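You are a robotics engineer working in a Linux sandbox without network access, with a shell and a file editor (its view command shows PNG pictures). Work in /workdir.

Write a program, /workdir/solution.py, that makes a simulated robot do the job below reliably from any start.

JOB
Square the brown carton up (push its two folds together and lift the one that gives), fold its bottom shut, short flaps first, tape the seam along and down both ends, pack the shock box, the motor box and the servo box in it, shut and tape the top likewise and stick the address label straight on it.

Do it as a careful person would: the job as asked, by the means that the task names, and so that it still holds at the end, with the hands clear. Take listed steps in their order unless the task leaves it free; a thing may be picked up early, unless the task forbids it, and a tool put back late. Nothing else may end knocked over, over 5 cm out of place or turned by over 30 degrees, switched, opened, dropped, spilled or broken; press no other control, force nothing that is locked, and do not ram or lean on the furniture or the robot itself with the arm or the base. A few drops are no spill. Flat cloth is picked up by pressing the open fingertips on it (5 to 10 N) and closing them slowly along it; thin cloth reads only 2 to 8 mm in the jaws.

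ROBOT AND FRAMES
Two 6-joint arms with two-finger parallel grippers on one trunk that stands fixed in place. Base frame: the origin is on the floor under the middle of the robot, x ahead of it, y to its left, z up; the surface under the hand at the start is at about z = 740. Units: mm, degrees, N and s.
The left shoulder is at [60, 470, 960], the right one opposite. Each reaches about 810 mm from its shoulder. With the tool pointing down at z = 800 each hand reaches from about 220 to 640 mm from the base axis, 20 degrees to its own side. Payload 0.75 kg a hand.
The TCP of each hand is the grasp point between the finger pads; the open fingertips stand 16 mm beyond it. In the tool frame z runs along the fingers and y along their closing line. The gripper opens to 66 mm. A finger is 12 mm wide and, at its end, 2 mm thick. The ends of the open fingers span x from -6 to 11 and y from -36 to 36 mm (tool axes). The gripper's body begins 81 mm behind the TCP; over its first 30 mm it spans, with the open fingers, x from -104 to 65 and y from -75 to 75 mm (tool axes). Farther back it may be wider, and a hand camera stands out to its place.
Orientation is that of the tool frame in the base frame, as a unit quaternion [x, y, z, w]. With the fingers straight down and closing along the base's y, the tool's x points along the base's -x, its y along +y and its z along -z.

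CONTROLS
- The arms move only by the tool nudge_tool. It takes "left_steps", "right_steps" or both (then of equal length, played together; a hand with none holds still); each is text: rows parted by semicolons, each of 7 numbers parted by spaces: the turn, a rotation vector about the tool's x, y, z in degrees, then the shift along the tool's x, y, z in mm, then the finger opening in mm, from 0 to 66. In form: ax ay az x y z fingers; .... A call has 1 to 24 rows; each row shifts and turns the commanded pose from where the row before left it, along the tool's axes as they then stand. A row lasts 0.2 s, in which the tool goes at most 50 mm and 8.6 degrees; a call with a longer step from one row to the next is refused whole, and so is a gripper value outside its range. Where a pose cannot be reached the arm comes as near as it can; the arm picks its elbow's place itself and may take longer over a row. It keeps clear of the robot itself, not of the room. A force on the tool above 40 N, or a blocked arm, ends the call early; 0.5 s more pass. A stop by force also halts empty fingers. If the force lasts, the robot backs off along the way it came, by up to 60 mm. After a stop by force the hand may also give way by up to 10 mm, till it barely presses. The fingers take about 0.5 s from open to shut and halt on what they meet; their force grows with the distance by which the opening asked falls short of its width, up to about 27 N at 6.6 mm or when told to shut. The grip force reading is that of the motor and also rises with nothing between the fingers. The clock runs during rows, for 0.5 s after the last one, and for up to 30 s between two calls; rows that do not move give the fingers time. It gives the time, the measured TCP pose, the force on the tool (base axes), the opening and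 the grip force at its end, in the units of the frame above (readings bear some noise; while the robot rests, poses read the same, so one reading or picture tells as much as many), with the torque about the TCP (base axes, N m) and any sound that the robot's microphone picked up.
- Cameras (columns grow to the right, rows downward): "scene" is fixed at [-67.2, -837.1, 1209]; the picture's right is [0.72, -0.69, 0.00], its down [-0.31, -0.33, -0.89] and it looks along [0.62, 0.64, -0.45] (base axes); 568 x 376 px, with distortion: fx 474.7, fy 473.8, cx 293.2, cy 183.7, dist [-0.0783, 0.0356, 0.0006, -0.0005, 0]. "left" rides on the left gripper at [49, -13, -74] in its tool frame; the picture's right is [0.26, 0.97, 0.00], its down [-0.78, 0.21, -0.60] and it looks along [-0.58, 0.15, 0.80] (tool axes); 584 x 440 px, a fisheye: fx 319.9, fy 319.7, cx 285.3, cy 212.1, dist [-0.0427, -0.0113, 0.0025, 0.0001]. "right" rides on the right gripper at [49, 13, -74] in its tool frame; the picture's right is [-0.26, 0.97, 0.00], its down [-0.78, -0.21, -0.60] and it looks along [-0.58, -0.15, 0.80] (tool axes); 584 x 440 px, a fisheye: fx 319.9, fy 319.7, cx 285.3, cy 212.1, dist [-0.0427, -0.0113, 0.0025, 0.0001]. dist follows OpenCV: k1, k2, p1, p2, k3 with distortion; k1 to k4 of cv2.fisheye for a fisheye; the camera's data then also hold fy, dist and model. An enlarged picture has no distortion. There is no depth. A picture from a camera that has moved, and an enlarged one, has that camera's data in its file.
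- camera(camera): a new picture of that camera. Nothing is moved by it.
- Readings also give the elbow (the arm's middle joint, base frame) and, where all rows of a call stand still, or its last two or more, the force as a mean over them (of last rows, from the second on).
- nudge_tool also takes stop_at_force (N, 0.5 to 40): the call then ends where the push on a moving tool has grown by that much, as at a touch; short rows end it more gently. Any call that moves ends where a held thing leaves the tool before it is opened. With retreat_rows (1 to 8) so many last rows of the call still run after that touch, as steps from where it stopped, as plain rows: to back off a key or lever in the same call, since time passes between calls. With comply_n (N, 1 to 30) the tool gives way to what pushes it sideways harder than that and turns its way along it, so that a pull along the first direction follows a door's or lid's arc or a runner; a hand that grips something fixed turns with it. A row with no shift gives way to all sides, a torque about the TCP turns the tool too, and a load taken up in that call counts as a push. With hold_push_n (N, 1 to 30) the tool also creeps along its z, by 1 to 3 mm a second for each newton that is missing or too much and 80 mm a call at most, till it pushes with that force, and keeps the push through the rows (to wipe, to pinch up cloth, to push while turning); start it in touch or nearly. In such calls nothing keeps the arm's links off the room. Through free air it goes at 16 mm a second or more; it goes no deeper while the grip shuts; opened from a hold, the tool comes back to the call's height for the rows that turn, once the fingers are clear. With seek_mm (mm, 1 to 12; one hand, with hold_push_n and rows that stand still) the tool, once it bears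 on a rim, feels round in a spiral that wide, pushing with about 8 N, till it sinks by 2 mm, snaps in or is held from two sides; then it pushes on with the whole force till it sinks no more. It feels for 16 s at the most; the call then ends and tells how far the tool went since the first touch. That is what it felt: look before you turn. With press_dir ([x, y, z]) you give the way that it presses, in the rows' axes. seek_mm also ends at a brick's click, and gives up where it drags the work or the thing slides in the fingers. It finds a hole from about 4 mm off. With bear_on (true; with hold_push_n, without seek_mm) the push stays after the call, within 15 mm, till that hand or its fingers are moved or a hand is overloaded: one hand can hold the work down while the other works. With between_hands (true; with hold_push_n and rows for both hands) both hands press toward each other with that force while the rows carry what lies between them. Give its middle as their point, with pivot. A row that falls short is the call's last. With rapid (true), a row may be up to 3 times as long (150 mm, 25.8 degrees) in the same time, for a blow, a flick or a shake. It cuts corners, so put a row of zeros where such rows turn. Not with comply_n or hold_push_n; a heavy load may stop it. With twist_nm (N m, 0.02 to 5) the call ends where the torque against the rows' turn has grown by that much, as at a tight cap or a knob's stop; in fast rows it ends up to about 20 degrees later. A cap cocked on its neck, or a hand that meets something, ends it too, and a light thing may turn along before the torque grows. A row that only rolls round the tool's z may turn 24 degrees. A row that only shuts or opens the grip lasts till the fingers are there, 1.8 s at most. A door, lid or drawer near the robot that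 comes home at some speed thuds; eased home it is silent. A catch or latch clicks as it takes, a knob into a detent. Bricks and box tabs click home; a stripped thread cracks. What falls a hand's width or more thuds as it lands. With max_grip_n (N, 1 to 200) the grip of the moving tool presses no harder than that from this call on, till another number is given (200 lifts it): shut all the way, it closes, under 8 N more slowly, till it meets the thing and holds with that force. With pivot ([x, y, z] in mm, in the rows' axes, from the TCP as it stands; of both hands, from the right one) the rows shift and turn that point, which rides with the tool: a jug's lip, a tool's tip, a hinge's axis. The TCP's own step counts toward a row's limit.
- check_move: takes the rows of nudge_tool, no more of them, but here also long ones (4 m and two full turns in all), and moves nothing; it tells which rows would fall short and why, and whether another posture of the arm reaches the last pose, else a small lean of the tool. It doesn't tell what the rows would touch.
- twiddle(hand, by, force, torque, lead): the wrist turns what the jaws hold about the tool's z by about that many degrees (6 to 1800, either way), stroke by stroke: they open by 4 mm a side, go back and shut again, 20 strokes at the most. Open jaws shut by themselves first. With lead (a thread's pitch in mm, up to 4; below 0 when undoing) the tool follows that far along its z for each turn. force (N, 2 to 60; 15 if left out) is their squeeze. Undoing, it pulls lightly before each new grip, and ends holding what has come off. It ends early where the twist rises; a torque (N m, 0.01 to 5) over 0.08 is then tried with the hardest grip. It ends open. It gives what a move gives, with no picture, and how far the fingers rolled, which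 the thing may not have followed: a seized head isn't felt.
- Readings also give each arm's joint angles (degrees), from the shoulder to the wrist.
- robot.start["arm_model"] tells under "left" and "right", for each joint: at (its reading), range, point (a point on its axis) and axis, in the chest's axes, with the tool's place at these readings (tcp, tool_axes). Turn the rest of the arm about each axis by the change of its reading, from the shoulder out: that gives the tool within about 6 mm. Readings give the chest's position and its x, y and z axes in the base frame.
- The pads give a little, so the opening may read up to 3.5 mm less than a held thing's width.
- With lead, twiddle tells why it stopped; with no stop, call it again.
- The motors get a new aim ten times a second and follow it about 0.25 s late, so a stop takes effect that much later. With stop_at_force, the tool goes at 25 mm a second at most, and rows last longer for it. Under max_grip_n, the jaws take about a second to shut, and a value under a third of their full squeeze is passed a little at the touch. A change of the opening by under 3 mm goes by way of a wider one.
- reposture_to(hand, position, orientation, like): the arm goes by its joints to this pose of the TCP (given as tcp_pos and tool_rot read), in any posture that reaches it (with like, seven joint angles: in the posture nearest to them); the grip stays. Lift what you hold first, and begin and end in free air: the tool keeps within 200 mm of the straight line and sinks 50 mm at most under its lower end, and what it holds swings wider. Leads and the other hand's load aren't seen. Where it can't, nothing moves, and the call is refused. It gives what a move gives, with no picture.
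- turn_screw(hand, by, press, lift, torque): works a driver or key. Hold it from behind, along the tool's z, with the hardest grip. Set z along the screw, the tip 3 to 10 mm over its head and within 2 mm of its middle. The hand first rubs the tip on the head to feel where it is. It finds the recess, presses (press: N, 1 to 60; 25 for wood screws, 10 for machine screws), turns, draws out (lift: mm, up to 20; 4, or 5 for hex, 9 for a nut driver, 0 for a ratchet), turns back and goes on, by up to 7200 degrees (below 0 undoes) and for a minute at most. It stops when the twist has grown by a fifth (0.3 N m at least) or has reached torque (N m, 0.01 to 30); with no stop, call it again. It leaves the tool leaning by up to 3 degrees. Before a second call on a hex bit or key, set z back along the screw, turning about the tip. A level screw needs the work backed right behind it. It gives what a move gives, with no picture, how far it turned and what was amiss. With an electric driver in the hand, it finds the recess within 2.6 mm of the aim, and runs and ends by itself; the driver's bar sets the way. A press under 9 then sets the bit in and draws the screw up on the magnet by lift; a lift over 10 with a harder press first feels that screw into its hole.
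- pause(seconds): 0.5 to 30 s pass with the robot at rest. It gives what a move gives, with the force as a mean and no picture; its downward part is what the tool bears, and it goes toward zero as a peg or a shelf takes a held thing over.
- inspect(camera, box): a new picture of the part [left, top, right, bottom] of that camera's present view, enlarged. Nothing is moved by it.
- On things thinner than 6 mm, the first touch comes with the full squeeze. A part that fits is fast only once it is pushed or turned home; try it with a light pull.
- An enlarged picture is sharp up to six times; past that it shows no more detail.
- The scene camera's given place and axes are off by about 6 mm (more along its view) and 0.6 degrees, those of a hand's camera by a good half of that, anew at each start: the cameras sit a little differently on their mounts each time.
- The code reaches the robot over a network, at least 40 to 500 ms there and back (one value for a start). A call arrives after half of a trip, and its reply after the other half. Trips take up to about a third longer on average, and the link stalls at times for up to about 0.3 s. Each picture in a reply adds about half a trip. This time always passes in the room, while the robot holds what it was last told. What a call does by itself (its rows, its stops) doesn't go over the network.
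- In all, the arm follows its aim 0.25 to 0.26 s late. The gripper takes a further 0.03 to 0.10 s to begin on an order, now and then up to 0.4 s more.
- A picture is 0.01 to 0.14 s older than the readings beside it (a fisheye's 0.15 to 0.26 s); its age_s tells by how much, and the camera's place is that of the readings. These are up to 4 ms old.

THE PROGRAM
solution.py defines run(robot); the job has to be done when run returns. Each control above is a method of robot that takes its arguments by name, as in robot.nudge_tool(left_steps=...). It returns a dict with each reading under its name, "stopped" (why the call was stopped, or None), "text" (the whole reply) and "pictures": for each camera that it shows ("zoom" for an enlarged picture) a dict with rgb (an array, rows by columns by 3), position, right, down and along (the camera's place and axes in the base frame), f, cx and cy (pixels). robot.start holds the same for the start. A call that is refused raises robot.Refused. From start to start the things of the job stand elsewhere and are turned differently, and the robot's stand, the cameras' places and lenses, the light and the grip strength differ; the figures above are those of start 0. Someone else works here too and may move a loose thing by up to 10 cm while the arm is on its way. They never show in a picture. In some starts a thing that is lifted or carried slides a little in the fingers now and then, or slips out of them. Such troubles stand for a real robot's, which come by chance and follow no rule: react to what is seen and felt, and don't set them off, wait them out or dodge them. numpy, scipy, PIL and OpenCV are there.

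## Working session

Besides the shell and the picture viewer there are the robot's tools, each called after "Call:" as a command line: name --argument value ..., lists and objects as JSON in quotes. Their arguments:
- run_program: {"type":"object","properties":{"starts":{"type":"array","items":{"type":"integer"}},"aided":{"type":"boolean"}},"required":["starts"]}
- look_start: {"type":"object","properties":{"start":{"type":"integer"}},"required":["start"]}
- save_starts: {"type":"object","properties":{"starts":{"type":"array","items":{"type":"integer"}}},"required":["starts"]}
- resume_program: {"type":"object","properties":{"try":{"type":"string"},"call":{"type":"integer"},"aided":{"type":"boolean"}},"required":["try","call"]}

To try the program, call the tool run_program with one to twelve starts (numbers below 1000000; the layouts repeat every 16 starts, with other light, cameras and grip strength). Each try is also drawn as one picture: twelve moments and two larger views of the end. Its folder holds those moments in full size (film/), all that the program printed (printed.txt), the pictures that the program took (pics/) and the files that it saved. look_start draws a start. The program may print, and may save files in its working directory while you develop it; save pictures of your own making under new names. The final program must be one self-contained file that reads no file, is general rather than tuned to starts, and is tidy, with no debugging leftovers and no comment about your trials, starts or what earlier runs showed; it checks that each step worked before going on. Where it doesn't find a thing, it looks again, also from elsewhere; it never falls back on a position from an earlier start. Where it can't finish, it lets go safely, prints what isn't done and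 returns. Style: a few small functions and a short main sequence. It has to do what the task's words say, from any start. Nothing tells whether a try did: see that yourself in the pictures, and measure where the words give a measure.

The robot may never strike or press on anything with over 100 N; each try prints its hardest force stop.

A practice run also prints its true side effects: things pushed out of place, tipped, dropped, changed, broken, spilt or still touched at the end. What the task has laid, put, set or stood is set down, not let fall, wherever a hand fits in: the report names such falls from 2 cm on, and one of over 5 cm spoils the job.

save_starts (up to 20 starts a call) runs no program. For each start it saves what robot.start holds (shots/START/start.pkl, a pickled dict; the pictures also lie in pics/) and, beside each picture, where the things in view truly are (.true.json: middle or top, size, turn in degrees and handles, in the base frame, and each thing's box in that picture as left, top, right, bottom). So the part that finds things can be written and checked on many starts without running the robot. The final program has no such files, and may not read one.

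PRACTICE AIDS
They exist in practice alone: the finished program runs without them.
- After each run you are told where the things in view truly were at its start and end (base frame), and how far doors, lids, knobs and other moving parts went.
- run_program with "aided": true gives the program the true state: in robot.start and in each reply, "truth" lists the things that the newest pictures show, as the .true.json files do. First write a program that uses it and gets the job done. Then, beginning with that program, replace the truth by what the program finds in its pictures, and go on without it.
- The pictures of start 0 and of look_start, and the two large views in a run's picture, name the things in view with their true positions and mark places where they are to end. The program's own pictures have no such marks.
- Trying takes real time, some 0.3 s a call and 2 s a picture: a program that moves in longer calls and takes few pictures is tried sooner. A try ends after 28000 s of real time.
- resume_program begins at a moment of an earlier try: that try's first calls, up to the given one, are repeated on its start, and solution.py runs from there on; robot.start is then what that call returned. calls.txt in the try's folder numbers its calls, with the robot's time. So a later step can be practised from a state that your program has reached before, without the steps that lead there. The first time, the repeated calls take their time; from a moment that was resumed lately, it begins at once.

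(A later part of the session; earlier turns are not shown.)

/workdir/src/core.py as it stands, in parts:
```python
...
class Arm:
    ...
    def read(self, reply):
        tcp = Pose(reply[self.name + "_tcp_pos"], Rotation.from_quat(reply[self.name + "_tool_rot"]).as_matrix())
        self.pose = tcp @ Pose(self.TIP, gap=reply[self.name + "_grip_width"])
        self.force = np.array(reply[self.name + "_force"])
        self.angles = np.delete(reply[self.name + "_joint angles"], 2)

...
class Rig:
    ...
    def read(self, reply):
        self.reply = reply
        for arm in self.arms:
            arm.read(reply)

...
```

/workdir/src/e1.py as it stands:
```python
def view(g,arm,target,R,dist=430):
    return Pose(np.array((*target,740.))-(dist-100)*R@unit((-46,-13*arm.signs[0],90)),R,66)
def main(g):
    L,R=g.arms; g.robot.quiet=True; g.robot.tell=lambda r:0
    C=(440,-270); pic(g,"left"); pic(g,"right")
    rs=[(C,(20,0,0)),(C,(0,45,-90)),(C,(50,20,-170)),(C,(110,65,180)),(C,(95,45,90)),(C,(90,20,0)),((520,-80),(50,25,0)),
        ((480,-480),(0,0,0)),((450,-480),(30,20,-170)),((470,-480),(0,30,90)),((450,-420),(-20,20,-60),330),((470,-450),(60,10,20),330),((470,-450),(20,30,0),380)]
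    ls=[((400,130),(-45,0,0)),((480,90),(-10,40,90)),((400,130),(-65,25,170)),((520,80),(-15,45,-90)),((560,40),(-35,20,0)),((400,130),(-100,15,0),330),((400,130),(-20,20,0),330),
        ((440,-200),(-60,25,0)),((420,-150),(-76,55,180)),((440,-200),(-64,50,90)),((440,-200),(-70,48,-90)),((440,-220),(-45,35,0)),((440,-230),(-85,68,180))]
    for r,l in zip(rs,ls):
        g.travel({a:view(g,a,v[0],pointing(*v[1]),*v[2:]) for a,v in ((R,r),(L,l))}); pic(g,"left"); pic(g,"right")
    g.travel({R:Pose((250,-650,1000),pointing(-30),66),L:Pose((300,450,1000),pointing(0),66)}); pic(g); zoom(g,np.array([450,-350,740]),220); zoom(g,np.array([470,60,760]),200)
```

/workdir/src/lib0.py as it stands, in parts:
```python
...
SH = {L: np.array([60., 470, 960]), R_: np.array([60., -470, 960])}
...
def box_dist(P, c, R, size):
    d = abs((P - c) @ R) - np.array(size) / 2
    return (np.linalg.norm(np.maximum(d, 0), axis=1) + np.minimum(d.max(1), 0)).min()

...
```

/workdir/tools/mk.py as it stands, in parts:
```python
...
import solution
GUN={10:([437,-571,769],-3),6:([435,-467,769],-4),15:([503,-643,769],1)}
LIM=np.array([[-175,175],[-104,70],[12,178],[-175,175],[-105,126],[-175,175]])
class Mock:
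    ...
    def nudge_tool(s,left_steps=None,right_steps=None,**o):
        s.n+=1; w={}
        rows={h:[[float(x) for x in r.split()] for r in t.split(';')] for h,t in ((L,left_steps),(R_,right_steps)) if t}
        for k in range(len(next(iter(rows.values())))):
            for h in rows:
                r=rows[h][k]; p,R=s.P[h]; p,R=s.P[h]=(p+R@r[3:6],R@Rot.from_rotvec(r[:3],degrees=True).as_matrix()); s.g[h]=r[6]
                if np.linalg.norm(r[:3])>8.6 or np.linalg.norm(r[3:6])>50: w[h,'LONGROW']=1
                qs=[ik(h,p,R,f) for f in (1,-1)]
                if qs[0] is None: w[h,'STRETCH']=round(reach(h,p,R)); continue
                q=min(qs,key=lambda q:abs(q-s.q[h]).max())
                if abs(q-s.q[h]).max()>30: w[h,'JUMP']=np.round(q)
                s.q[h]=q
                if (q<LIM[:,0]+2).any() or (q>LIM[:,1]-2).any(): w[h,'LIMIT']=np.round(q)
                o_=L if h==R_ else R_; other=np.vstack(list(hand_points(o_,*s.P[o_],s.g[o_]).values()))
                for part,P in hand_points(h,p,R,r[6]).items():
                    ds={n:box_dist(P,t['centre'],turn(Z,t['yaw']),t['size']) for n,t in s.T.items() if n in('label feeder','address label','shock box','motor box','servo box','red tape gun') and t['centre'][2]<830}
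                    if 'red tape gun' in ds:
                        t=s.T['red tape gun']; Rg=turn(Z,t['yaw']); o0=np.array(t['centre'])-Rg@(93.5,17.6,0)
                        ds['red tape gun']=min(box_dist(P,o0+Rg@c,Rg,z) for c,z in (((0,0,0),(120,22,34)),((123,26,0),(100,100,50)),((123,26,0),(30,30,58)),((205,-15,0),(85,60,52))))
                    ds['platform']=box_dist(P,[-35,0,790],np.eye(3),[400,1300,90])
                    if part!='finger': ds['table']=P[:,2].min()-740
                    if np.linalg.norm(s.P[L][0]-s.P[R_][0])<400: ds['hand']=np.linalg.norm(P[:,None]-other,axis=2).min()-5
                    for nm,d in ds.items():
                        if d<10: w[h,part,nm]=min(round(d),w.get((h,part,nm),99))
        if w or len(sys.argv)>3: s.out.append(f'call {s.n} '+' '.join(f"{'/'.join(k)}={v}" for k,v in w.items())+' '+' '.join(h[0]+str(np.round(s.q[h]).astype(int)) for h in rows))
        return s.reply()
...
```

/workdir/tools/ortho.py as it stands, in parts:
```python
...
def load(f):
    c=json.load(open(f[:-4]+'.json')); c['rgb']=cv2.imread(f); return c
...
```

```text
truly, parts that move: brown carton left bottom flap turns from 90 (shut) to 0 (open) degrees: 0 at the start, 0 to 0 on the way, 0 at the end; brown carton left wall turns from 90 (shut) to 0 (open) degrees: 2 at the start, 2 to 2 on the way, 2 at the end; brown carton front bottom flap turns from 90 (shut) to 0 (open) degrees: 0 at the start, 0 to 0 on the way, 0 at the end; brown carton left top flap turns from 90 (shut) to 0 (open) degrees: 0 at the start, 0 to 0 on the way, 0 at the end; brown carton back bottom flap turns from 90 (shut) to 0 (open) degrees: 0 at the start, 0 to 0 on the way, 0 at the end; brown carton front top flap turns from 90 (shut) to 0 (open) degrees: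 0 at the start, 0 to 0 on the way, 0 at the end; brown carton back wall turns from 90 (shut) to 0 (open) degrees: 178 at the start, 178 to 178 on the way, 178 at the end; brown carton back top flap turns from 90 (shut) to 0 (open) degrees: 0 at the start, 0 to 0 on the way, 0 at the end

start 3: the program ran to its end; ended at 10 s after 9 calls; force stops 0; side effects: none; picture: runs/051_start3/film.png
truly, at the start (base frame, mm): brown carton middle [430.0, -216.0, 742.0], turned -72.0 degrees; shock box middle [395.0, 44.0, 758.0], turned 92.0 degrees; brown carton inside top [388.0, -230.0, 818.0], turned -72.0 degrees; motor box middle [473.0, 106.0, 767.0], turned 92.0 degrees; servo box middle [477.0, -9.0, 762.0], turned 92.0 degrees; address label middle [608.0, -36.0, 815.0], turned -120.0 degrees; spares board middle [436.0, 55.0, 743.0], turned 92.0 degrees; brown carton left bottom flap middle [340.0, -213.0, 748.0], turned to 0.0 degrees (shut 90.0, open 0.0); brown carton front bottom flap middle [346.0, -243.0, 742.0], turned to 0.0 degrees (shut 90.0, open 0.0); brown carton left wall middle [421.0, -187.0, 748.0], turned to 2.0 degrees (shut 90.0, open 0.0); brown carton back bottom flap middle [392.0, -386.0, 751.0], turned to 0.0 degrees (shut 90.0, open 0.0); brown carton back wall middle [477.0, -358.0, 751.0], turned to 178.0 degrees (shut 90.0, open 0.0); brown carton left top flap middle [501.0, -161.0, 748.0], turned to 0.0 degrees (shut 90.0, open 0.0); brown carton front top flap middle [515.0, -188.0, 742.0], turned to 0.0 degrees (shut 90.0, open 0.0); brown carton back top flap middle [561.0, -331.0, 751.0], turned to 0.0 degrees (shut 90.0, open 0.0); label feeder middle [631.0, -49.0, 777.0], turned -120.0 degrees
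truly, at the end (base frame, mm): brown carton middle [430.0, -216.0, 742.0], turned -72.0 degrees; shock box middle [395.0, 44.0, 758.0], turned 92.0 degrees; brown carton inside top [388.0, -230.0, 818.0], turned -72.0 degrees; motor box middle [473.0, 106.0, 767.0], turned 92.0 degrees; servo box middle [477.0, -9.0, 762.0], turned 92.0 degrees; address label middle [608.0, -36.0, 815.0], turned -120.0 degrees; brown carton back bottom flap middle [392.0, -386.0, 751.0], turned to 0.0 degrees (shut 90.0, open 0.0); brown carton right bottom flap middle [405.0, -413.0, 744.0], turned to -0.0 degrees (shut 90.0, open 0.0); brown carton front bottom flap middle [346.0, -243.0, 742.0], turned to 0.0 degrees (shut 90.0, open 0.0); brown carton left bottom flap middle [340.0, -213.0, 748.0], turned to 0.0 degrees (shut 90.0, open 0.0); spares board middle [436.0, 55.0, 743.0], turned 92.0 degrees; brown carton back wall middle [477.0, -358.0, 751.0], turned to 178.0 degrees (shut 90.0, open 0.0); brown carton left wall middle [421.0, -187.0, 748.0], turned to 2.0 degrees (shut 90.0, open 0.0); red tape gun middle [488.0, -603.0, 769.0], turned 2.0 degrees; brown carton back top flap middle [561.0, -331.0, 751.0], turned to 0.0 degrees (shut 90.0, open 0.0); brown carton front top flap middle [515.0, -188.0, 742.0], turned to 0.0 degrees (shut 90.0, open 0.0)
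truly, parts that move: brown carton left bottom flap turns from 90 (shut) to 0 (open) degrees: 0 at the start, 0 to 0 on the way, 0 at the end; brown carton front bottom flap turns from 90 (shut) to 0 (open) degrees: 0 at the start, 0 to 0 on the way, 0 at the end; brown carton left wall turns from 90 (shut) to 0 (open) degrees: 2 at the start, 2 to 2 on the way, 2 at the end; brown carton back bottom flap turns from 90 (shut) to 0 (open) degrees: 0 at the start, 0 to 0 on the way, 0 at the end; brown carton back wall turns from 90 (shut) to 0 (open) degrees: 178 at the start, 178 to 178 on the way, 178 at the end; brown carton left top flap turns from 90 (shut) to 0 (open) degrees: 0 at the start, 0 to 0 on the way, 0 at the end; brown carton front top flap turns from 90 (shut) to 0 (open) degrees: 0 at the start, 0 to 0 on the way, 0 at the end; brown carton back top flap turns from 90 (shut) to 0 (open) degrees: 0 at the start, 0 to 0 on the way, 0 at the end

start 4: the program ran to its end; ended at 9 s after 9 calls; force stops 0; side effects: none; picture: runs/051_start4/film.png
truly, at the start (base frame, mm): brown carton middle [354.0, -149.0, 742.0], turned -85.0 degrees; shock box middle [294.0, 186.0, 758.0], turned 70.0 degrees; brown carton inside top [310.0, -153.0, 818.0], turned -85.0 degrees; motor box middle [390.0, 214.0, 767.0], turned 70.0 degrees; servo box middle [349.0, 106.0, 762.0], turned 70.0 degrees; address label middle [518.0, 12.0, 815.0], turned -84.0 degrees; spares board middle [337.0, 181.0, 743.0], turned 70.0 degrees; brown carton left wall middle [352.0, -119.0, 748.0], turned to 2.0 degrees (shut 90.0, open 0.0); brown carton left bottom flap middle [267.0, -126.0, 748.0], turned to 0.0 degrees (shut 90.0, open 0.0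); brown carton front bottom flap middle [266.0, -157.0, 742.0], turned to 0.0 degrees (shut 90.0, open 0.0); brown carton left top flap middle [436.0, -112.0, 748.0], turned to 0.0 degrees (shut 90.0, open 0.0); brown carton front top flap middle [443.0, -142.0, 742.0], turned to 0.0 degrees (shut 90.0, open 0.0); label feeder middle [544.0, 15.0, 777.0], turned -84.0 degrees; brown carton back wall middle [367.0, -299.0, 751.0], turned to 178.0 degrees (shut 90.0, open 0.0); brown carton back bottom flap middle [278.0, -306.0, 751.0], turned to 0.0 degrees (shut 90.0, open 0.0); brown carton back top flap middle [455.0, -291.0, 751.0], turned to 0.0 degrees (shut 90.0, open 0.0)
truly, at the end (base frame, mm): brown carton middle [354.0, -149.0, 742.0], turned -85.0 degrees; shock box middle [294.0, 186.0, 758.0], turned 70.0 degrees; brown carton inside top [310.0, -153.0, 818.0], turned -85.0 degrees; motor box middle [390.0, 214.0, 767.0], turned 70.0 degrees; servo box middle [349.0, 106.0, 762.0], turned 70.0 degrees; address label middle [518.0, 12.0, 815.0], turned -84.0 degrees; spares board middle [337.0, 181.0, 743.0], turned 70.0 degrees; brown carton back bottom flap middle [278.0, -306.0, 751.0], turned to 0.0 degrees (shut 90.0, open 0.0); brown carton back wall middle [367.0, -299.0, 751.0], turned to 178.0 degrees (shut 90.0, open 0.0); brown carton front bottom flap middle [266.0, -157.0, 742.0], turned to 0.0 degrees (shut 90.0, open 0.0); red tape gun middle [378.0, -568.0, 769.0], turned 0.0 degrees; brown carton left bottom flap middle [267.0, -126.0, 748.0], turned to 0.0 degrees (shut 90.0, open 0.0); brown carton back top flap middle [455.0, -291.0, 751.0], turned to 0.0 degrees (shut 90.0, open 0.0); brown carton left wall middle [352.0, -119.0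, 748.0], turned to 2.0 degrees (shut 90.0, open 0.0); orange t-shirt middle [620.0, 234.0, 775.0], its own corners (two of the hem, then the upper outer ends) [[625.0, 315.0, 742.0], [643.0, 239.0, 741.0], [522.0, 218.0, 741.0], [693.0, 295.0, 743.0]], the middle of its top edge [568.0, 142.0, 742.0], 17% lying open; label feeder middle [544.0, 15.0, 777.0], turned -84.0 degrees
truly, parts that move: brown carton left wall turns from 90 (shut) to 0 (open) degrees: 2 at the start, 2 to 2 on the way, 2 at the end; brown carton left bottom flap turns from 90 (shut) to 0 (open) degrees: 0 at the start, 0 to 0 on the way, 0 at the end; brown carton front bottom flap turns from 90 (shut) to 0 (open) degrees: 0 at the start, 0 to 0 on the way, 0 at the end; brown carton left top flap turns from 90 (shut) to 0 (open) degrees: 0 at the start, 0 to 0 on the way, 0 at the end; brown carton front top flap turns from 90 (shut) to 0 (open) degrees: 0 at the start, 0 to 0 on the way, 0 at the end; brown carton back wall turns from 90 (shut) to 0 (open) degrees: 178 at the start, 178 to 178 on the way, 178 at the end; brown carton back bottom flap turns from 90 (shut) to 0 (open) degrees: 0 at the start, 0 to 0 on the way, 0 at the end; brown carton back top flap turns from 90 (shut) to 0 (open) degrees: 0 at the start, 0 to 0 on the way, 0 at the end

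start 5: the program ran to its end; ended at 12 s after 9 calls; force stops 0; side effects: none; picture: runs/051_start5/film.png
truly, at the start (base frame, mm): brown carton middle [436.0, -188.0, 742.0], turned -95.0 degrees; shock box middle [460.0, 75.0, 758.0], turned -92.0 degrees; brown carton inside top [391.0, -184.0, 818.0], turned -95.0 degrees; motor box middle [378.0, 18.0, 767.0], turned -92.0 degrees; servo box middle [382.0, 134.0, 762.0], turned -92.0 degrees; address label middle [569.0, 11.0, 815.0], turned -101.0 degrees; brown carton left bottom flap middle [354.0, -151.0, 748.0], turned to 0.0 degrees (shut 90.0, open 0.0); brown carton front bottom flap middle [347.0, -180.0, 742.0], turned to 0.0 degrees (shut 90.0, open 0.0); brown carton left wall middle [438.0, -158.0, 748.0], turned to 2.0 degrees (shut 90.0, open 0.0); spares board middle [418.0, 67.0, 743.0], turned -92.0 degrees; brown carton back bottom flap middle [334.0, -330.0, 751.0], turned to 0.0 degrees (shut 90.0, open 0.0); brown carton back wall middle [422.0, -338.0, 751.0], turned to 178.0 degrees (shut 90.0, open 0.0); brown carton left top flap middle [523.0, -166.0, 748.0], turned to 0.0 degrees (shut 90.0, open 0.0); brown carton front top flap middle [524.0, -196.0, 742.0], turned to 0.0 degrees (shut 90.0, open 0.0); brown carton back top flap middle [511.0, -346.0, 751.0], turned to 0.0 degrees (shut 90.0, open 0.0); label feeder middle [595.0, 6.0, 777.0], turned -101.0 degrees
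truly, at the end (base frame, mm): brown carton middle [436.0, -188.0, 742.0], turned -95.0 degrees; shock box middle [460.0, 75.0, 758.0], turned -92.0 degrees; brown carton inside top [391.0, -184.0, 818.0], turned -95.0 degrees; motor box middle [378.0, 18.0, 767.0], turned -92.0 degrees; servo box middle [382.0, 134.0, 762.0], turned -92.0 degrees; address label middle [569.0, 11.0, 815.0], turned -101.0 degrees; brown carton right bottom flap middle [335.0, -360.0, 744.0], turned to -0.0 degrees (shut 90.0, open 0.0); brown carton back bottom flap middle [334.0, -330.0, 751.0], turned to 0.0 degrees (shut 90.0, open 0.0); spares board middle [418.0, 67.0, 743.0], turned -92.0 degrees; brown carton back wall middle [422.0, -338.0, 751.0], turned to 178.0 degrees (shut 90.0, open 0.0); brown carton front bottom flap middle [347.0, -180.0, 742.0], turned to 0.0 degrees (shut 90.0, open 0.0); brown carton left bottom flap middle [354.0, -151.0, 748.0], turned to 0.0 degrees (shut 90.0, open 0.0); brown carton back top flap middle [511.0, -346.0, 751.0], turned to 0.0 degrees (shut 90.0, open 0.0); red tape gun middle [483.0, -568.0, 769.0], turned -1.0 degrees; brown carton left wall middle [438.0, -158.0, 748.0], turned to 2.0 degrees (shut 90.0, open 0.0); label feeder middle [595.0, 6.0, 777.0], turned -101.0 degrees
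truly, parts that move: brown carton left bottom flap turns from 90 (shut) to 0 (open) degrees: 0 at the start, 0 to 0 on the way, 0 at the end; brown carton front bottom flap turns from 90 (shut) to 0 (open) degrees: 0 at the start, 0 to 0 on the way, 0 at the end; brown carton left wall turns from 90 (shut) to 0 (open) degrees: 2 at the start, 2 to 2 on the way, 2 at the end; brown carton back bottom flap turns from 90 (shut) to 0 (open) degrees: 0 at the start, 0 to 0 on the way, 0 at the end; brown carton back wall turns from 90 (shut) to 0 (open) degrees: 178 at the start, 178 to 178 on the way, 178 at the end; brown carton left top flap turns from 90 (shut) to 0 (open) degrees: 0 at the start, 0 to 0 on the way, 0 at the end; brown carton front top flap turns from 90 (shut) to 0 (open) degrees: 0 at the start, 0 to 0 on the way, 0 at the end; brown carton back top flap turns from 90 (shut) to 0 (open) degrees: 0 at the start, 0 to 0 on the way, 0 at the end

start 6: the program ran to its end; ended at 12 s after 9 calls; force stops 0; side effects: none; picture: runs/051_start6/film.png
truly, at the start (base frame, mm): brown carton middle [503.0, -113.0, 742.0], turned -97.0 degrees; shock box middle [409.0, 196.0, 758.0], turned -77.0 degrees; brown carton inside top [459.0, -108.0, 818.0], turned -97.0 degrees; motor box middle [344.0, 120.0, 767.0], turned -77.0 degrees; servo box middle [319.0, 233.0, 762.0], turned -77.0 degrees; address label middle [585.0, 154.0, 815.0], turned -96.0 degrees; spares board middle [370.0, 177.0, 743.0], turned -77.0 degrees; brown carton left bottom flap middle [423.0, -73.0, 748.0], turned to 0.0 degrees (shut 90.0, open 0.0); brown carton front bottom flap middle [415.0, -103.0, 742.0], turned to 0.0 degrees (shut 90.0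, open 0.0); brown carton back bottom flap middle [398.0, -252.0, 751.0], turned to 0.0 degrees (shut 90.0, open 0.0); brown carton left wall middle [507.0, -83.0, 748.0], turned to 2.0 degrees (shut 90.0, open 0.0); label feeder middle [611.0, 151.0, 777.0], turned -96.0 degrees; brown carton right bottom flap middle [398.0, -282.0, 744.0], turned to -0.0 degrees (shut 90.0, open 0.0); brown carton back wall middle [486.0, -262.0, 751.0], turned to 178.0 degrees (shut 90.0, open 0.0); brown carton left top flap middle [591.0, -93.0, 748.0], turned to 0.0 degrees (shut 90.0, open 0.0); brown carton front top flap middle [592.0, -124.0, 742.0], turned to 0.0 degrees (shut 90.0, open 0.0)
truly, at the end (base frame, mm): brown carton middle [503.0, -113.0, 742.0], turned -97.0 degrees; shock box middle [409.0, 196.0, 758.0], turned -77.0 degrees; brown carton inside top [459.0, -108.0, 818.0], turned -97.0 degrees; motor box middle [344.0, 120.0, 767.0], turned -77.0 degrees; servo box middle [319.0, 233.0, 762.0], turned -77.0 degrees; address label middle [585.0, 154.0, 815.0], turned -96.0 degrees; spares board middle [370.0, 177.0, 743.0], turned -77.0 degrees; brown carton right bottom flap middle [398.0, -282.0, 744.0], turned to -0.0 degrees (shut 90.0, open 0.0); brown carton back bottom flap middle [398.0, -252.0, 751.0], turned to 0.0 degrees (shut 90.0, open 0.0); red tape gun middle [435.0, -467.0, 769.0], turned -4.0 degrees; brown carton right wall middle [482.0, -292.0, 744.0], turned to 2.0 degrees (shut 90.0, open 0.0); brown carton back wall middle [486.0, -262.0, 751.0], turned to 178.0 degrees (shut 90.0, open 0.0); label feeder middle [611.0, 151.0, 777.0], turned -96.0 degrees; brown carton left bottom flap middle [423.0, -73.0, 748.0], turned to 0.0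 degrees (shut 90.0, open 0.0); orange t-shirt middle [670.0, 334.0, 775.0], its own corners (two of the hem, then the upper outer ends) [[675.0, 415.0, 742.0], [693.0, 339.0, 741.0], [572.0, 318.0, 741.0], [743.0, 395.0, 743.0]], the middle of its top edge [618.0, 242.0, 742.0], 17% lying open; brown carton front bottom flap middle [415.0, -103.0, 742.0], turned to 0.0 degrees (shut 90.0, open 0.0)
truly, parts that move: brown carton left bottom flap turns from 90 (shut) to 0 (open) degrees: 0 at the start, 0 to 0 on the way, 0 at the end; brown carton front bottom flap turns from 90 (shut) to 0 (open) degrees: 0 at the start, 0 to 0 on the way, 0 at the end; brown carton back bottom flap turns from 90 (shut) to 0 (open) degrees: 0 at the start, 0 to 0 on the way, 0 at the end; brown carton left wall turns from 90 (shut) to 0 (open) degrees: 2 at the start, 2 to 2 on the way, 2 at the end; brown carton right bottom flap turns from 90 (shut) to 0 (open) degrees: -0 at the start, -0 to -0 on the way, -0 at the end; brown carton back wall turns from 90 (shut) to 0 (open) degrees: 178 at the start, 178 to 178 on the way, 178 at the end; brown carton left top flap turns from 90 (shut) to 0 (open) degrees: 0 at the start, 0 to 0 on the way, 0 at the end; brown carton front top flap turns from 90 (shut) to 0 (open) degrees: 0 at the start, 0 to 0 on the way, 0 at the end

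start 7: the program ran to its end; ended at 12 s after 9 calls; force stops 0; side effects: none; picture: runs/051_start7/film.png
truly, at the start (base frame, mm): brown carton middle [464.0, -270.0, 742.0], turned -45.0 degrees; shock box middle [330.0, 169.0, 758.0], turned 78.0 degrees; brown carton inside top [432.0, -301.0, 818.0], turned -45.0 degrees; motor box middle [421.0, 211.0, 767.0], turned 78.0 degrees; servo box middle [397.0, 97.0, 762.0], turned 78.0 degrees; address label middle [592.0, -30.0, 815.0], turned -87.0 degrees; spares board middle [374.0, 170.0, 743.0], turned 78.0 degrees; brown carton left bottom flap middle [383.0, -308.0, 748.0], turned to 0.0 degrees (shut 90.0, open 0.0); brown carton left wall middle [443.0, -249.0, 748.0], turned to 2.0 degrees (shut 90.0, open 0.0); brown carton front bottom flap middle [401.0, -332.0, 742.0], turned to 0.0 degrees (shut 90.0, open 0.0); brown carton left top flap middle [504.0, -189.0, 748.0], turned to 0.0 degrees (shut 90.0, open 0.0); brown carton front top flap middle [527.0, -208.0, 742.0], turned to 0.0 degrees (shut 90.0, open 0.0); brown carton back bottom flap middle [506.0, -439.0, 751.0], turned to 0.0 degrees (shut 90.0, open 0.0); brown carton back wall middle [569.0, -377.0, 751.0], turned to 178.0 degrees (shut 90.0, open 0.0); label feeder middle [618.0, -29.0, 777.0], turned -87.0 degrees; brown carton back top flap middle [633.0, -315.0, 751.0], turned to 0.0 degrees (shut 90.0, open 0.0)
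truly, at the end (base frame, mm): shock box middle [330.0, 169.0, 758.0], turned 78.0 degrees; brown carton inside top [432.0, -301.0, 818.0], turned -45.0 degrees; motor box middle [421.0, 211.0, 767.0], turned 78.0 degrees; servo box middle [397.0, 97.0, 762.0], turned 78.0 degrees; address label middle [592.0, -30.0, 815.0], turned -87.0 degrees; spares board middle [374.0, 170.0, 743.0], turned 78.0 degrees; brown carton left bottom flap middle [383.0, -308.0, 748.0], turned to 0.0 degrees (shut 90.0, open 0.0); brown carton front bottom flap middle [401.0, -332.0, 742.0], turned to 0.0 degrees (shut 90.0, open 0.0); brown carton left wall middle [443.0, -249.0, 748.0], turned to 2.0 degrees (shut 90.0, open 0.0); red tape gun middle [448.0, -562.0, 769.0], turned -3.0 degrees; brown carton back bottom flap middle [506.0, -439.0, 751.0], turned to 0.0 degrees (shut 90.0, open 0.0); brown carton right bottom flap middle [530.0, -458.0, 744.0], turned to -0.0 degrees (shut 90.0, open 0.0); brown carton back wall middle [569.0, -377.0, 751.0], turned to 178.0 degrees (shut 90.0, open 0.0); brown carton left top flap middle [504.0, -189.0, 748.0], turned to 0.0 degrees (shut 90.0, open 0.0); orange t-shirt middle [670.0, 234.0, 775.0], its own corners (two of the hem, then the upper outer ends) [[675.0, 315.0, 742.0], [693.0, 239.0, 741.0], [572.0, 218.0, 741.0], [743.0, 295.0, 743.0]], the middle of its top edge [618.0, 142.0, 742.0], 17% lying open; brown carton front top flap middle [527.0, -208.0, 742.0], turned to 0.0 degrees (shut 90.0, open 0.0)
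truly, parts that move: brown carton left bottom flap turns from 90 (shut) to 0 (open) degrees: 0 at the start, 0 to 0 on the way, 0 at the end; brown carton left wall turns from 90 (shut) to 0 (open) degrees: 2 at the start, 2 to 2 on the way, 2 at the end; brown carton front bottom flap turns from 90 (shut) to 0 (open) degrees: 0 at the start, 0 to 0 on the way, 0 at the end; brown carton left top flap turns from 90 (shut) to 0 (open) degrees: 0 at the start, 0 to 0 on the way, 0 at the end; brown carton front top flap turns from 90 (shut) to 0 (open) degrees: 0 at the start, 0 to 0 on the way, 0 at the end; brown carton back bottom flap turns from 90 (shut) to 0 (open) degrees: 0 at the start, 0 to 0 on the way, 0 at the end; brown carton back wall turns from 90 (shut) to 0 (open) degrees: 178 at the start, 178 to 178 on the way, 178 at the end; brown carton back top flap turns from 90 (shut) to 0 (open) degrees: 0 at the start, 0 to 0 on the way, 0 at the end

start 9: the program ran to its end; ended at 10 s after 9 calls; force stops 0; side effects: none; picture: runs/051_start9/film.png
truly, at the start (base frame, mm): brown carton middle [398.0, -119.0, 742.0], turned -89.0 degrees; shock box middle [346.0, 209.0, 758.0], turned 100.0 degrees; brown carton inside top [353.0, -120.0, 818.0], turned -89.0 degrees; motor box middle [415.0, 282.0, 767.0], turned 100.0 degrees; servo box middle [435.0, 168.0, 762.0], turned 100.0 degrees; address label middle [581.0, 99.0, 815.0], turned -93.0 degrees; brown carton left bottom flap middle [312.0, -91.0, 748.0], turned to 0.0 degrees (shut 90.0, open 0.0); brown carton front bottom flap middle [309.0, -121.0, 742.0], turned to 0.0 degrees (shut 90.0, open 0.0); brown carton left wall middle [397.0, -89.0, 748.0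], turned to 2.0 degrees (shut 90.0, open 0.0); spares board middle [386.0, 226.0, 743.0], turned 100.0 degrees; brown carton back bottom flap middle [312.0, -271.0, 751.0], turned to 0.0 degrees (shut 90.0, open 0.0); brown carton back wall middle [401.0, -269.0, 751.0], turned to 178.0 degrees (shut 90.0, open 0.0); brown carton left top flap middle [482.0, -88.0, 748.0], turned to 0.0 degrees (shut 90.0, open 0.0); brown carton front top flap middle [486.0, -118.0, 742.0], turned to 0.0 degrees (shut 90.0, open 0.0); brown carton back top flap middle [490.0, -267.0, 751.0], turned to 0.0 degrees (shut 90.0, open 0.0); label feeder middle [607.0, 98.0, 777.0], turned -93.0 degrees
truly, at the end (base frame, mm): brown carton middle [398.0, -119.0, 742.0], turned -89.0 degrees; shock box middle [346.0, 209.0, 758.0], turned 100.0 degrees; brown carton inside top [353.0, -120.0, 818.0], turned -89.0 degrees; motor box middle [415.0, 282.0, 767.0], turned 100.0 degrees; servo box middle [435.0, 168.0, 762.0], turned 100.0 degrees; address label middle [581.0, 99.0, 815.0], turned -93.0 degrees; spares board middle [386.0, 226.0, 743.0], turned 100.0 degrees; brown carton right bottom flap middle [316.0, -301.0, 744.0], turned to -0.0 degrees (shut 90.0, open 0.0); brown carton back bottom flap middle [312.0, -271.0, 751.0], turned to 0.0 degrees (shut 90.0, open 0.0); brown carton back wall middle [401.0, -269.0, 751.0], turned to 178.0 degrees (shut 90.0, open 0.0); red tape gun middle [438.0, -445.0, 769.0], turned -1.0 degrees; brown carton front bottom flap middle [309.0, -121.0, 742.0], turned to 0.0 degrees (shut 90.0, open 0.0); brown carton back top flap middle [490.0, -267.0, 751.0], turned to 0.0 degrees (shut 90.0, open 0.0); brown carton left bottom flap middle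 [312.0, -91.0, 748.0], turned to 0.0 degrees (shut 90.0, open 0.0); label feeder middle [607.0, 98.0, 777.0], turned -93.0 degrees; brown carton left wall middle [397.0, -89.0, 748.0], turned to 2.0 degrees (shut 90.0, open 0.0)
truly, parts that move: brown carton left bottom flap turns from 90 (shut) to 0 (open) degrees: 0 at the start, 0 to 0 on the way, 0 at the end; brown carton front bottom flap turns from 90 (shut) to 0 (open) degrees: 0 at the start, 0 to 0 on the way, 0 at the end; brown carton left wall turns from 90 (shut) to 0 (open) degrees: 2 at the start, 2 to 2 on the way, 2 at the end; brown carton back bottom flap turns from 90 (shut) to 0 (open) degrees: 0 at the start, 0 to 0 on the way, 0 at the end; brown carton back wall turns from 90 (shut) to 0 (open) degrees: 178 at the start, 178 to 178 on the way, 178 at the end; brown carton left top flap turns from 90 (shut) to 0 (open) degrees: 0 at the start, 0 to 0 on the way, 0 at the end; brown carton front top flap turns from 90 (shut) to 0 (open) degrees: 0 at the start, 0 to 0 on the way, 0 at the end; brown carton back top flap turns from 90 (shut) to 0 (open) degrees: 0 at the start, 0 to 0 on the way, 0 at the end

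start 11: the program ran to its end; ended at 11 s after 9 calls; force stops 0; side effects: none; picture: runs/051_start11/film.png
truly, at the start (base frame, mm): brown carton middle [486.0, -229.0, 742.0], turned -102.0 degrees; shock box middle [405.0, 49.0, 758.0], turned -104.0 degrees; brown carton inside top [442.0, -220.0, 818.0], turned -102.0 degrees; motor box middle [313.0, 10.0, 767.0], turned -104.0 degrees; servo box middle [341.0, 122.0, 762.0], turned -104.0 degrees; address label middle [525.0, 11.0, 815.0], turned -78.0 degrees; brown carton back bottom flap middle [367.0, -357.0, 751.0], turned to 0.0 degrees (shut 90.0, open 0.0); brown carton back wall middle [454.0, -376.0, 751.0], turned to 178.0 degrees (shut 90.0, open 0.0); brown carton right bottom flap middle [365.0, -387.0, 744.0], turned to -0.0 degrees (shut 90.0, open 0.0); brown carton front bottom flap middle [399.0, -210.0, 742.0], turned to 0.0 degrees (shut 90.0, open 0.0); brown carton left bottom flap middle [409.0, -182.0, 748.0], turned to 0.0 degrees (shut 90.0, open 0.0); spares board middle [362.0, 49.0, 743.0], turned -104.0 degrees; brown carton left wall middle [492.0, -200.0, 748.0], turned to 2.0 degrees (shut 90.0, open 0.0); brown carton back top flap middle [541.0, -394.0, 751.0], turned to 0.0 degrees (shut 90.0, open 0.0); brown carton front top flap middle [572.0, -248.0, 742.0], turned to 0.0 degrees (shut 90.0, open 0.0); brown carton left top flap middle [575.0, -217.0, 748.0], turned to 0.0 degrees (shut 90.0, open 0.0)
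truly, at the end (base frame, mm): brown carton middle [486.0, -229.0, 742.0], turned -102.0 degrees; shock box middle [405.0, 49.0, 758.0], turned -104.0 degrees; brown carton inside top [442.0, -220.0, 818.0], turned -102.0 degrees; motor box middle [313.0, 10.0, 767.0], turned -104.0 degrees; servo box middle [341.0, 122.0, 762.0], turned -104.0 degrees; address label middle [525.0, 11.0, 815.0], turned -78.0 degrees; brown carton right bottom flap middle [365.0, -387.0, 744.0], turned to -0.0 degrees (shut 90.0, open 0.0); brown carton back bottom flap middle [367.0, -357.0, 751.0], turned to 0.0 degrees (shut 90.0, open 0.0); spares board middle [362.0, 49.0, 743.0], turned -104.0 degrees; brown carton back wall middle [454.0, -376.0, 751.0], turned to 178.0 degrees (shut 90.0, open 0.0); red tape gun middle [436.0, -556.0, 769.0], turned 6.0 degrees; brown carton front bottom flap middle [399.0, -210.0, 742.0], turned to 0.0 degrees (shut 90.0, open 0.0); brown carton left bottom flap middle [409.0, -182.0, 748.0], turned to 0.0 degrees (shut 90.0, open 0.0); brown carton back top flap middle [541.0, -394.0, 751.0], turned to 0.0 degrees (shut 90.0, open 0.0); label feeder middle [551.0, 16.0, 777.0], turned -78.0 degrees; orange t-shirt middle [670.0, 234.0, 775.0], its own corners (two of the hem, then the upper outer ends) [[675.0, 315.0, 742.0], [693.0, 239.0, 741.0], [572.0, 218.0, 741.0], [743.0, 295.0, 743.0]], the middle of its top edge [618.0, 142.0, 742.0], 17% lying open
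truly, parts that move: brown carton back bottom flap turns from 90 (shut) to 0 (open) degrees: 0 at the start, 0 to 0 on the way, 0 at the end; brown carton back wall turns from 90 (shut) to 0 (open) degrees: 178 at the start, 178 to 178 on the way, 178 at the end; brown carton right bottom flap turns from 90 (shut) to 0 (open) degrees: -0 at the start, -0 to -0 on the way, -0 at the end; brown carton front bottom flap turns from 90 (shut) to 0 (open) degrees: 0 at the start, 0 to 0 on the way, 0 at the end; brown carton left bottom flap turns from 90 (shut) to 0 (open) degrees: 0 at the start, 0 to 0 on the way, 0 at the end; brown carton left wall turns from 90 (shut) to 0 (open) degrees: 2 at the start, 2 to 2 on the way, 2 at the end; brown carton back top flap turns from 90 (shut) to 0 (open) degrees: 0 at the start, 0 to 0 on the way, 0 at the end; brown carton front top flap turns from 90 (shut) to 0 (open) degrees: 0 at the start, 0 to 0 on the way, 0 at the end

start 13: the program ran to its end; ended at 11 s after 9 calls; force stops 0; side effects: none; picture: runs/051_start13/film.png
truly, at the start (base frame, mm): brown carton middle [462.0, -220.0, 742.0], turned -103.0 degrees; shock box middle [393.0, 105.0, 758.0], turned -76.0 degrees; brown carton inside top [419.0, -210.0, 818.0], turned -103.0 degrees; motor box middle [330.0, 27.0, 767.0], turned -76.0 degrees; servo box middle [302.0, 140.0, 762.0], turned -76.0 degrees; address label middle [544.0, 35.0, 815.0], turned -90.0 degrees; spares board middle [355.0, 85.0, 743.0], turned -76.0 degrees; brown carton left wall middle [469.0, -191.0, 748.0], turned to 2.0 degrees (shut 90.0, open 0.0); brown carton left bottom flap middle [386.0, -172.0, 748.0], turned to 0.0 degrees (shut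 90.0, open 0.0); brown carton front bottom flap middle [376.0, -201.0, 742.0], turned to 0.0 degrees (shut 90.0, open 0.0); brown carton back wall middle [429.0, -367.0, 751.0], turned to 178.0 degrees (shut 90.0, open 0.0); brown carton back bottom flap middle [342.0, -347.0, 751.0], turned to 0.0 degrees (shut 90.0, open 0.0); brown carton left top flap middle [552.0, -210.0, 748.0], turned to 0.0 degrees (shut 90.0, open 0.0); brown carton front top flap middle [549.0, -240.0, 742.0], turned to 0.0 degrees (shut 90.0, open 0.0); brown carton back top flap middle [516.0, -386.0, 751.0], turned to 0.0 degrees (shut 90.0, open 0.0); label feeder middle [570.0, 35.0, 777.0], turned -90.0 degrees
truly, at the end (base frame, mm): brown carton middle [462.0, -220.0, 742.0], turned -103.0 degrees; shock box middle [393.0, 105.0, 758.0], turned -76.0 degrees; brown carton inside top [419.0, -210.0, 818.0], turned -103.0 degrees; motor box middle [330.0, 27.0, 767.0], turned -76.0 degrees; servo box middle [302.0, 140.0, 762.0], turned -76.0 degrees; address label middle [544.0, 35.0, 815.0], turned -90.0 degrees; brown carton right bottom flap middle [339.0, -377.0, 744.0], turned to -0.0 degrees (shut 90.0, open 0.0); brown carton back bottom flap middle [342.0, -347.0, 751.0], turned to 0.0 degrees (shut 90.0, open 0.0); spares board middle [355.0, 85.0, 743.0], turned -76.0 degrees; brown carton back wall middle [429.0, -367.0, 751.0], turned to 178.0 degrees (shut 90.0, open 0.0); brown carton front bottom flap middle [376.0, -201.0, 742.0], turned to 0.0 degrees (shut 90.0, open 0.0); brown carton left bottom flap middle [386.0, -172.0, 748.0], turned to 0.0 degrees (shut 90.0, open 0.0); brown carton back top flap middle [516.0, -386.0, 751.0], turned to 0.0 degrees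 (shut 90.0, open 0.0); red tape gun middle [455.0, -580.0, 769.0], turned 0.0 degrees; brown carton left wall middle [469.0, -191.0, 748.0], turned to 2.0 degrees (shut 90.0, open 0.0); label feeder middle [570.0, 35.0, 777.0], turned -90.0 degrees
truly, parts that move: brown carton left wall turns from 90 (shut) to 0 (open) degrees: 2 at the start, 2 to 2 on the way, 2 at the end; brown carton left bottom flap turns from 90 (shut) to 0 (open) degrees: 0 at the start, 0 to 0 on the way, 0 at the end; brown carton front bottom flap turns from 90 (shut) to 0 (open) degrees: 0 at the start, 0 to 0 on the way, 0 at the end; brown carton back wall turns from 90 (shut) to 0 (open) degrees: 178 at the start, 178 to 178 on the way, 178 at the end; brown carton back bottom flap turns from 90 (shut) to 0 (open) degrees: 0 at the start, 0 to 0 on the way, 0 at the end; brown carton left top flap turns from 90 (shut) to 0 (open) degrees: 0 at the start, 0 to 0 on the way, 0 at the end; brown carton front top flap turns from 90 (shut) to 0 (open) degrees: 0 at the start, 0 to 0 on the way, 0 at the end; brown carton back top flap turns from 90 (shut) to 0 (open) degrees: 0 at the start, 0 to 0 on the way, 0 at the end

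start 15: the program ran to its end; ended at 10 s after 9 calls; force stops 0; side effects: none; picture: runs/051_start15/film.png
truly, at the start (base frame, mm): shock box middle [464.0, -8.0, 758.0], turned -81.0 degrees; brown carton inside top [443.0, -324.0, 818.0], turned -84.0 degrees; motor box middle [395.0, -80.0, 767.0], turned -81.0 degrees; servo box middle [376.0, 35.0, 762.0], turned -81.0 degrees; address label middle [611.0, -78.0, 815.0], turned -91.0 degrees; brown carton back bottom flap middle [415.0, -478.0, 751.0], turned to 0.0 degrees (shut 90.0, open 0.0); brown carton front bottom flap middle [399.0, -329.0, 742.0], turned to 0.0 degrees (shut 90.0, open 0.0); brown carton left bottom flap middle [400.0, -299.0, 748.0], turned to 0.0 degrees (shut 90.0, open 0.0); brown carton back wall middle [503.0, -469.0, 751.0], turned to 178.0 degrees (shut 90.0, open 0.0); brown carton left wall middle [485.0, -290.0, 748.0], turned to 2.0 degrees (shut 90.0, open 0.0); brown carton back top flap middle [592.0, -460.0, 751.0], turned to 0.0 degrees (shut 90.0, open 0.0); brown carton left top flap middle [569.0, -281.0, 748.0], turned to 0.0 degrees (shut 90.0, open 0.0); brown carton front top flap middle [576.0, -311.0, 742.0], turned to 0.0 degrees (shut 90.0, open 0.0); spares board middle [424.0, -24.0, 743.0], turned -81.0 degrees; red tape gun middle [503.0, -643.0, 769.0], turned 1.0 degrees
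truly, at the end (base frame, mm): brown carton middle [488.0, -320.0, 742.0], turned -84.0 degrees; shock box middle [464.0, -8.0, 758.0], turned -81.0 degrees; brown carton inside top [443.0, -324.0, 818.0], turned -84.0 degrees; motor box middle [395.0, -80.0, 767.0], turned -81.0 degrees; servo box middle [376.0, 35.0, 762.0], turned -81.0 degrees; address label middle [611.0, -78.0, 815.0], turned -91.0 degrees; brown carton back bottom flap middle [415.0, -478.0, 751.0], turned to 0.0 degrees (shut 90.0, open 0.0); brown carton front bottom flap middle [399.0, -329.0, 742.0], turned to 0.0 degrees (shut 90.0, open 0.0); brown carton left bottom flap middle [400.0, -299.0, 748.0], turned to 0.0 degrees (shut 90.0, open 0.0); brown carton right bottom flap middle [422.0, -508.0, 744.0], turned to -0.0 degrees (shut 90.0, open 0.0); brown carton back wall middle [503.0, -469.0, 751.0], turned to 178.0 degrees (shut 90.0, open 0.0); brown carton left wall middle [485.0, -290.0, 748.0], turned to 2.0 degrees (shut 90.0, open 0.0); spares board middle [424.0, -24.0, 743.0], turned -81.0 degrees; red tape gun middle [503.0, -643.0, 769.0], turned 1.0 degrees
truly, parts that move: brown carton back bottom flap turns from 90 (shut) to 0 (open) degrees: 0 at the start, 0 to 0 on the way, 0 at the end; brown carton front bottom flap turns from 90 (shut) to 0 (open) degrees: 0 at the start, 0 to 0 on the way, 0 at the end; brown carton left bottom flap turns from 90 (shut) to 0 (open) degrees: 0 at the start, 0 to 0 on the way, 0 at the end; brown carton back wall turns from 90 (shut) to 0 (open) degrees: 178 at the start, 178 to 178 on the way, 178 at the end; brown carton left wall turns from 90 (shut) to 0 (open) degrees: 2 at the start, 2 to 2 on the way, 2 at the end;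 brown carton back top flap turns from 90 (shut) to 0 (open) degrees: 0 at the start, 0 to 0 on the way, 0 at the end; brown carton left top flap turns from 90 (shut) to 0 (open) degrees: 0 at the start, 0 to 0 on the way, 0 at the end; brown carton front top flap turns from 90 (shut) to 0 (open) degrees: 0 at the start, 0 to 0 on the way, 0 at the end
```

```bash
cd /workdir; grep -v "^ *$" runs/051_start0/printed.txt | cut -c1-400; ls -l --time-style=full-iso runs/051_*/printed.txt | cut -c42-90 | sort | sed -n '1p;4p;8p;12p'
```

```text
9 main l [290 274 937] e[0.2 -0.7 1.3] r[0 0 0] F[1 -4 0] g66.0 right hand out of reach, approached as far as the arm can: row 16 (row 16: the arm would meet the robot's body; short by 3.0 mm and 1.0 degrees)
FAILED a hand cannot reach its place
17:10:23.166576620 +0000 runs/051_start2/printed.
17:10:25.578021137 +0000 runs/051_start13/printed
17:11:07.966046536 +0000 runs/051_start5/printed.
17:11:46.538760274 +0000 runs/051_start6/printed.
```

```bash
cd /workdir; python3 - <<'E'
s=open('tools/mk.py').read()
s=s.replace("""                    ds['platform']=""","""                    ds['body']=box_dist(P,SH[h]-[0,0,40],np.eye(3),[200,200,260])
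                    ds['platform']=""")
s=s.replace("GUN={10:([437,-571,769],-3),6:([435,-467,769],-4),15:([503,-643,769],1)}","GUN={k:([x,y,769],a) for k,(x,y,a) in {0:(402,-645,1),1:(405,-630,0),2:(443,-558,3),3:(488,-603,2),4:(378,-568,0),5:(483,-568,-1),6:(435,-467,-4),7:(448,-562,-3),9:(438,-445,-1),10:(437,-571,-3),11:(436,-556,6),13:(455,-580,0),15:(503,-643,1),8:(430,-510,0),12:(440,-600,0),14:(470,-600,0)}.items()}")
s=s.replace("[12,178]","[12,155]")
open('tools/mk.py','w').write(s)
s=open('src/e1.py').read()
s=s.replace("(C,(0,45,-90))","((520,-250),(0,40,-90),330)").replace("((470,-480),(0,30,90))","((520,-480),(0,25,90),340)").replace("((480,90),(-10,40,90))","((540,90),(-10,35,90),350)").replace("((520,80),(-15,45,-90))","((540,80),(-15,40,-90),380)").replace("((470,-450),(20,30,0),380)","((580,-430),(20,20,0),360)").replace("((480,-480),(0,0,0))","((500,-500),(0,0,0),400)")
open('src/e1.py','w').write(s)
import pickle,numpy as np
l=pickle.load(open('runs/051_start0/log.pkl','rb')); print(l[-1][3]['right_joint angles'],l[-1][3]['right_tcp_pos'],l[-1][4][1][3],l[-1][3]['stopped'])
E
python3 tools/mk.py e1.py 0
```

```text
[91.3, -54.6, 0.0, 159.9, -38.7, 83.8, 18.9] [182.8, -407.9, 947.8] [ 192.97784406 -414.67932349  928.57504634] None
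clear
```

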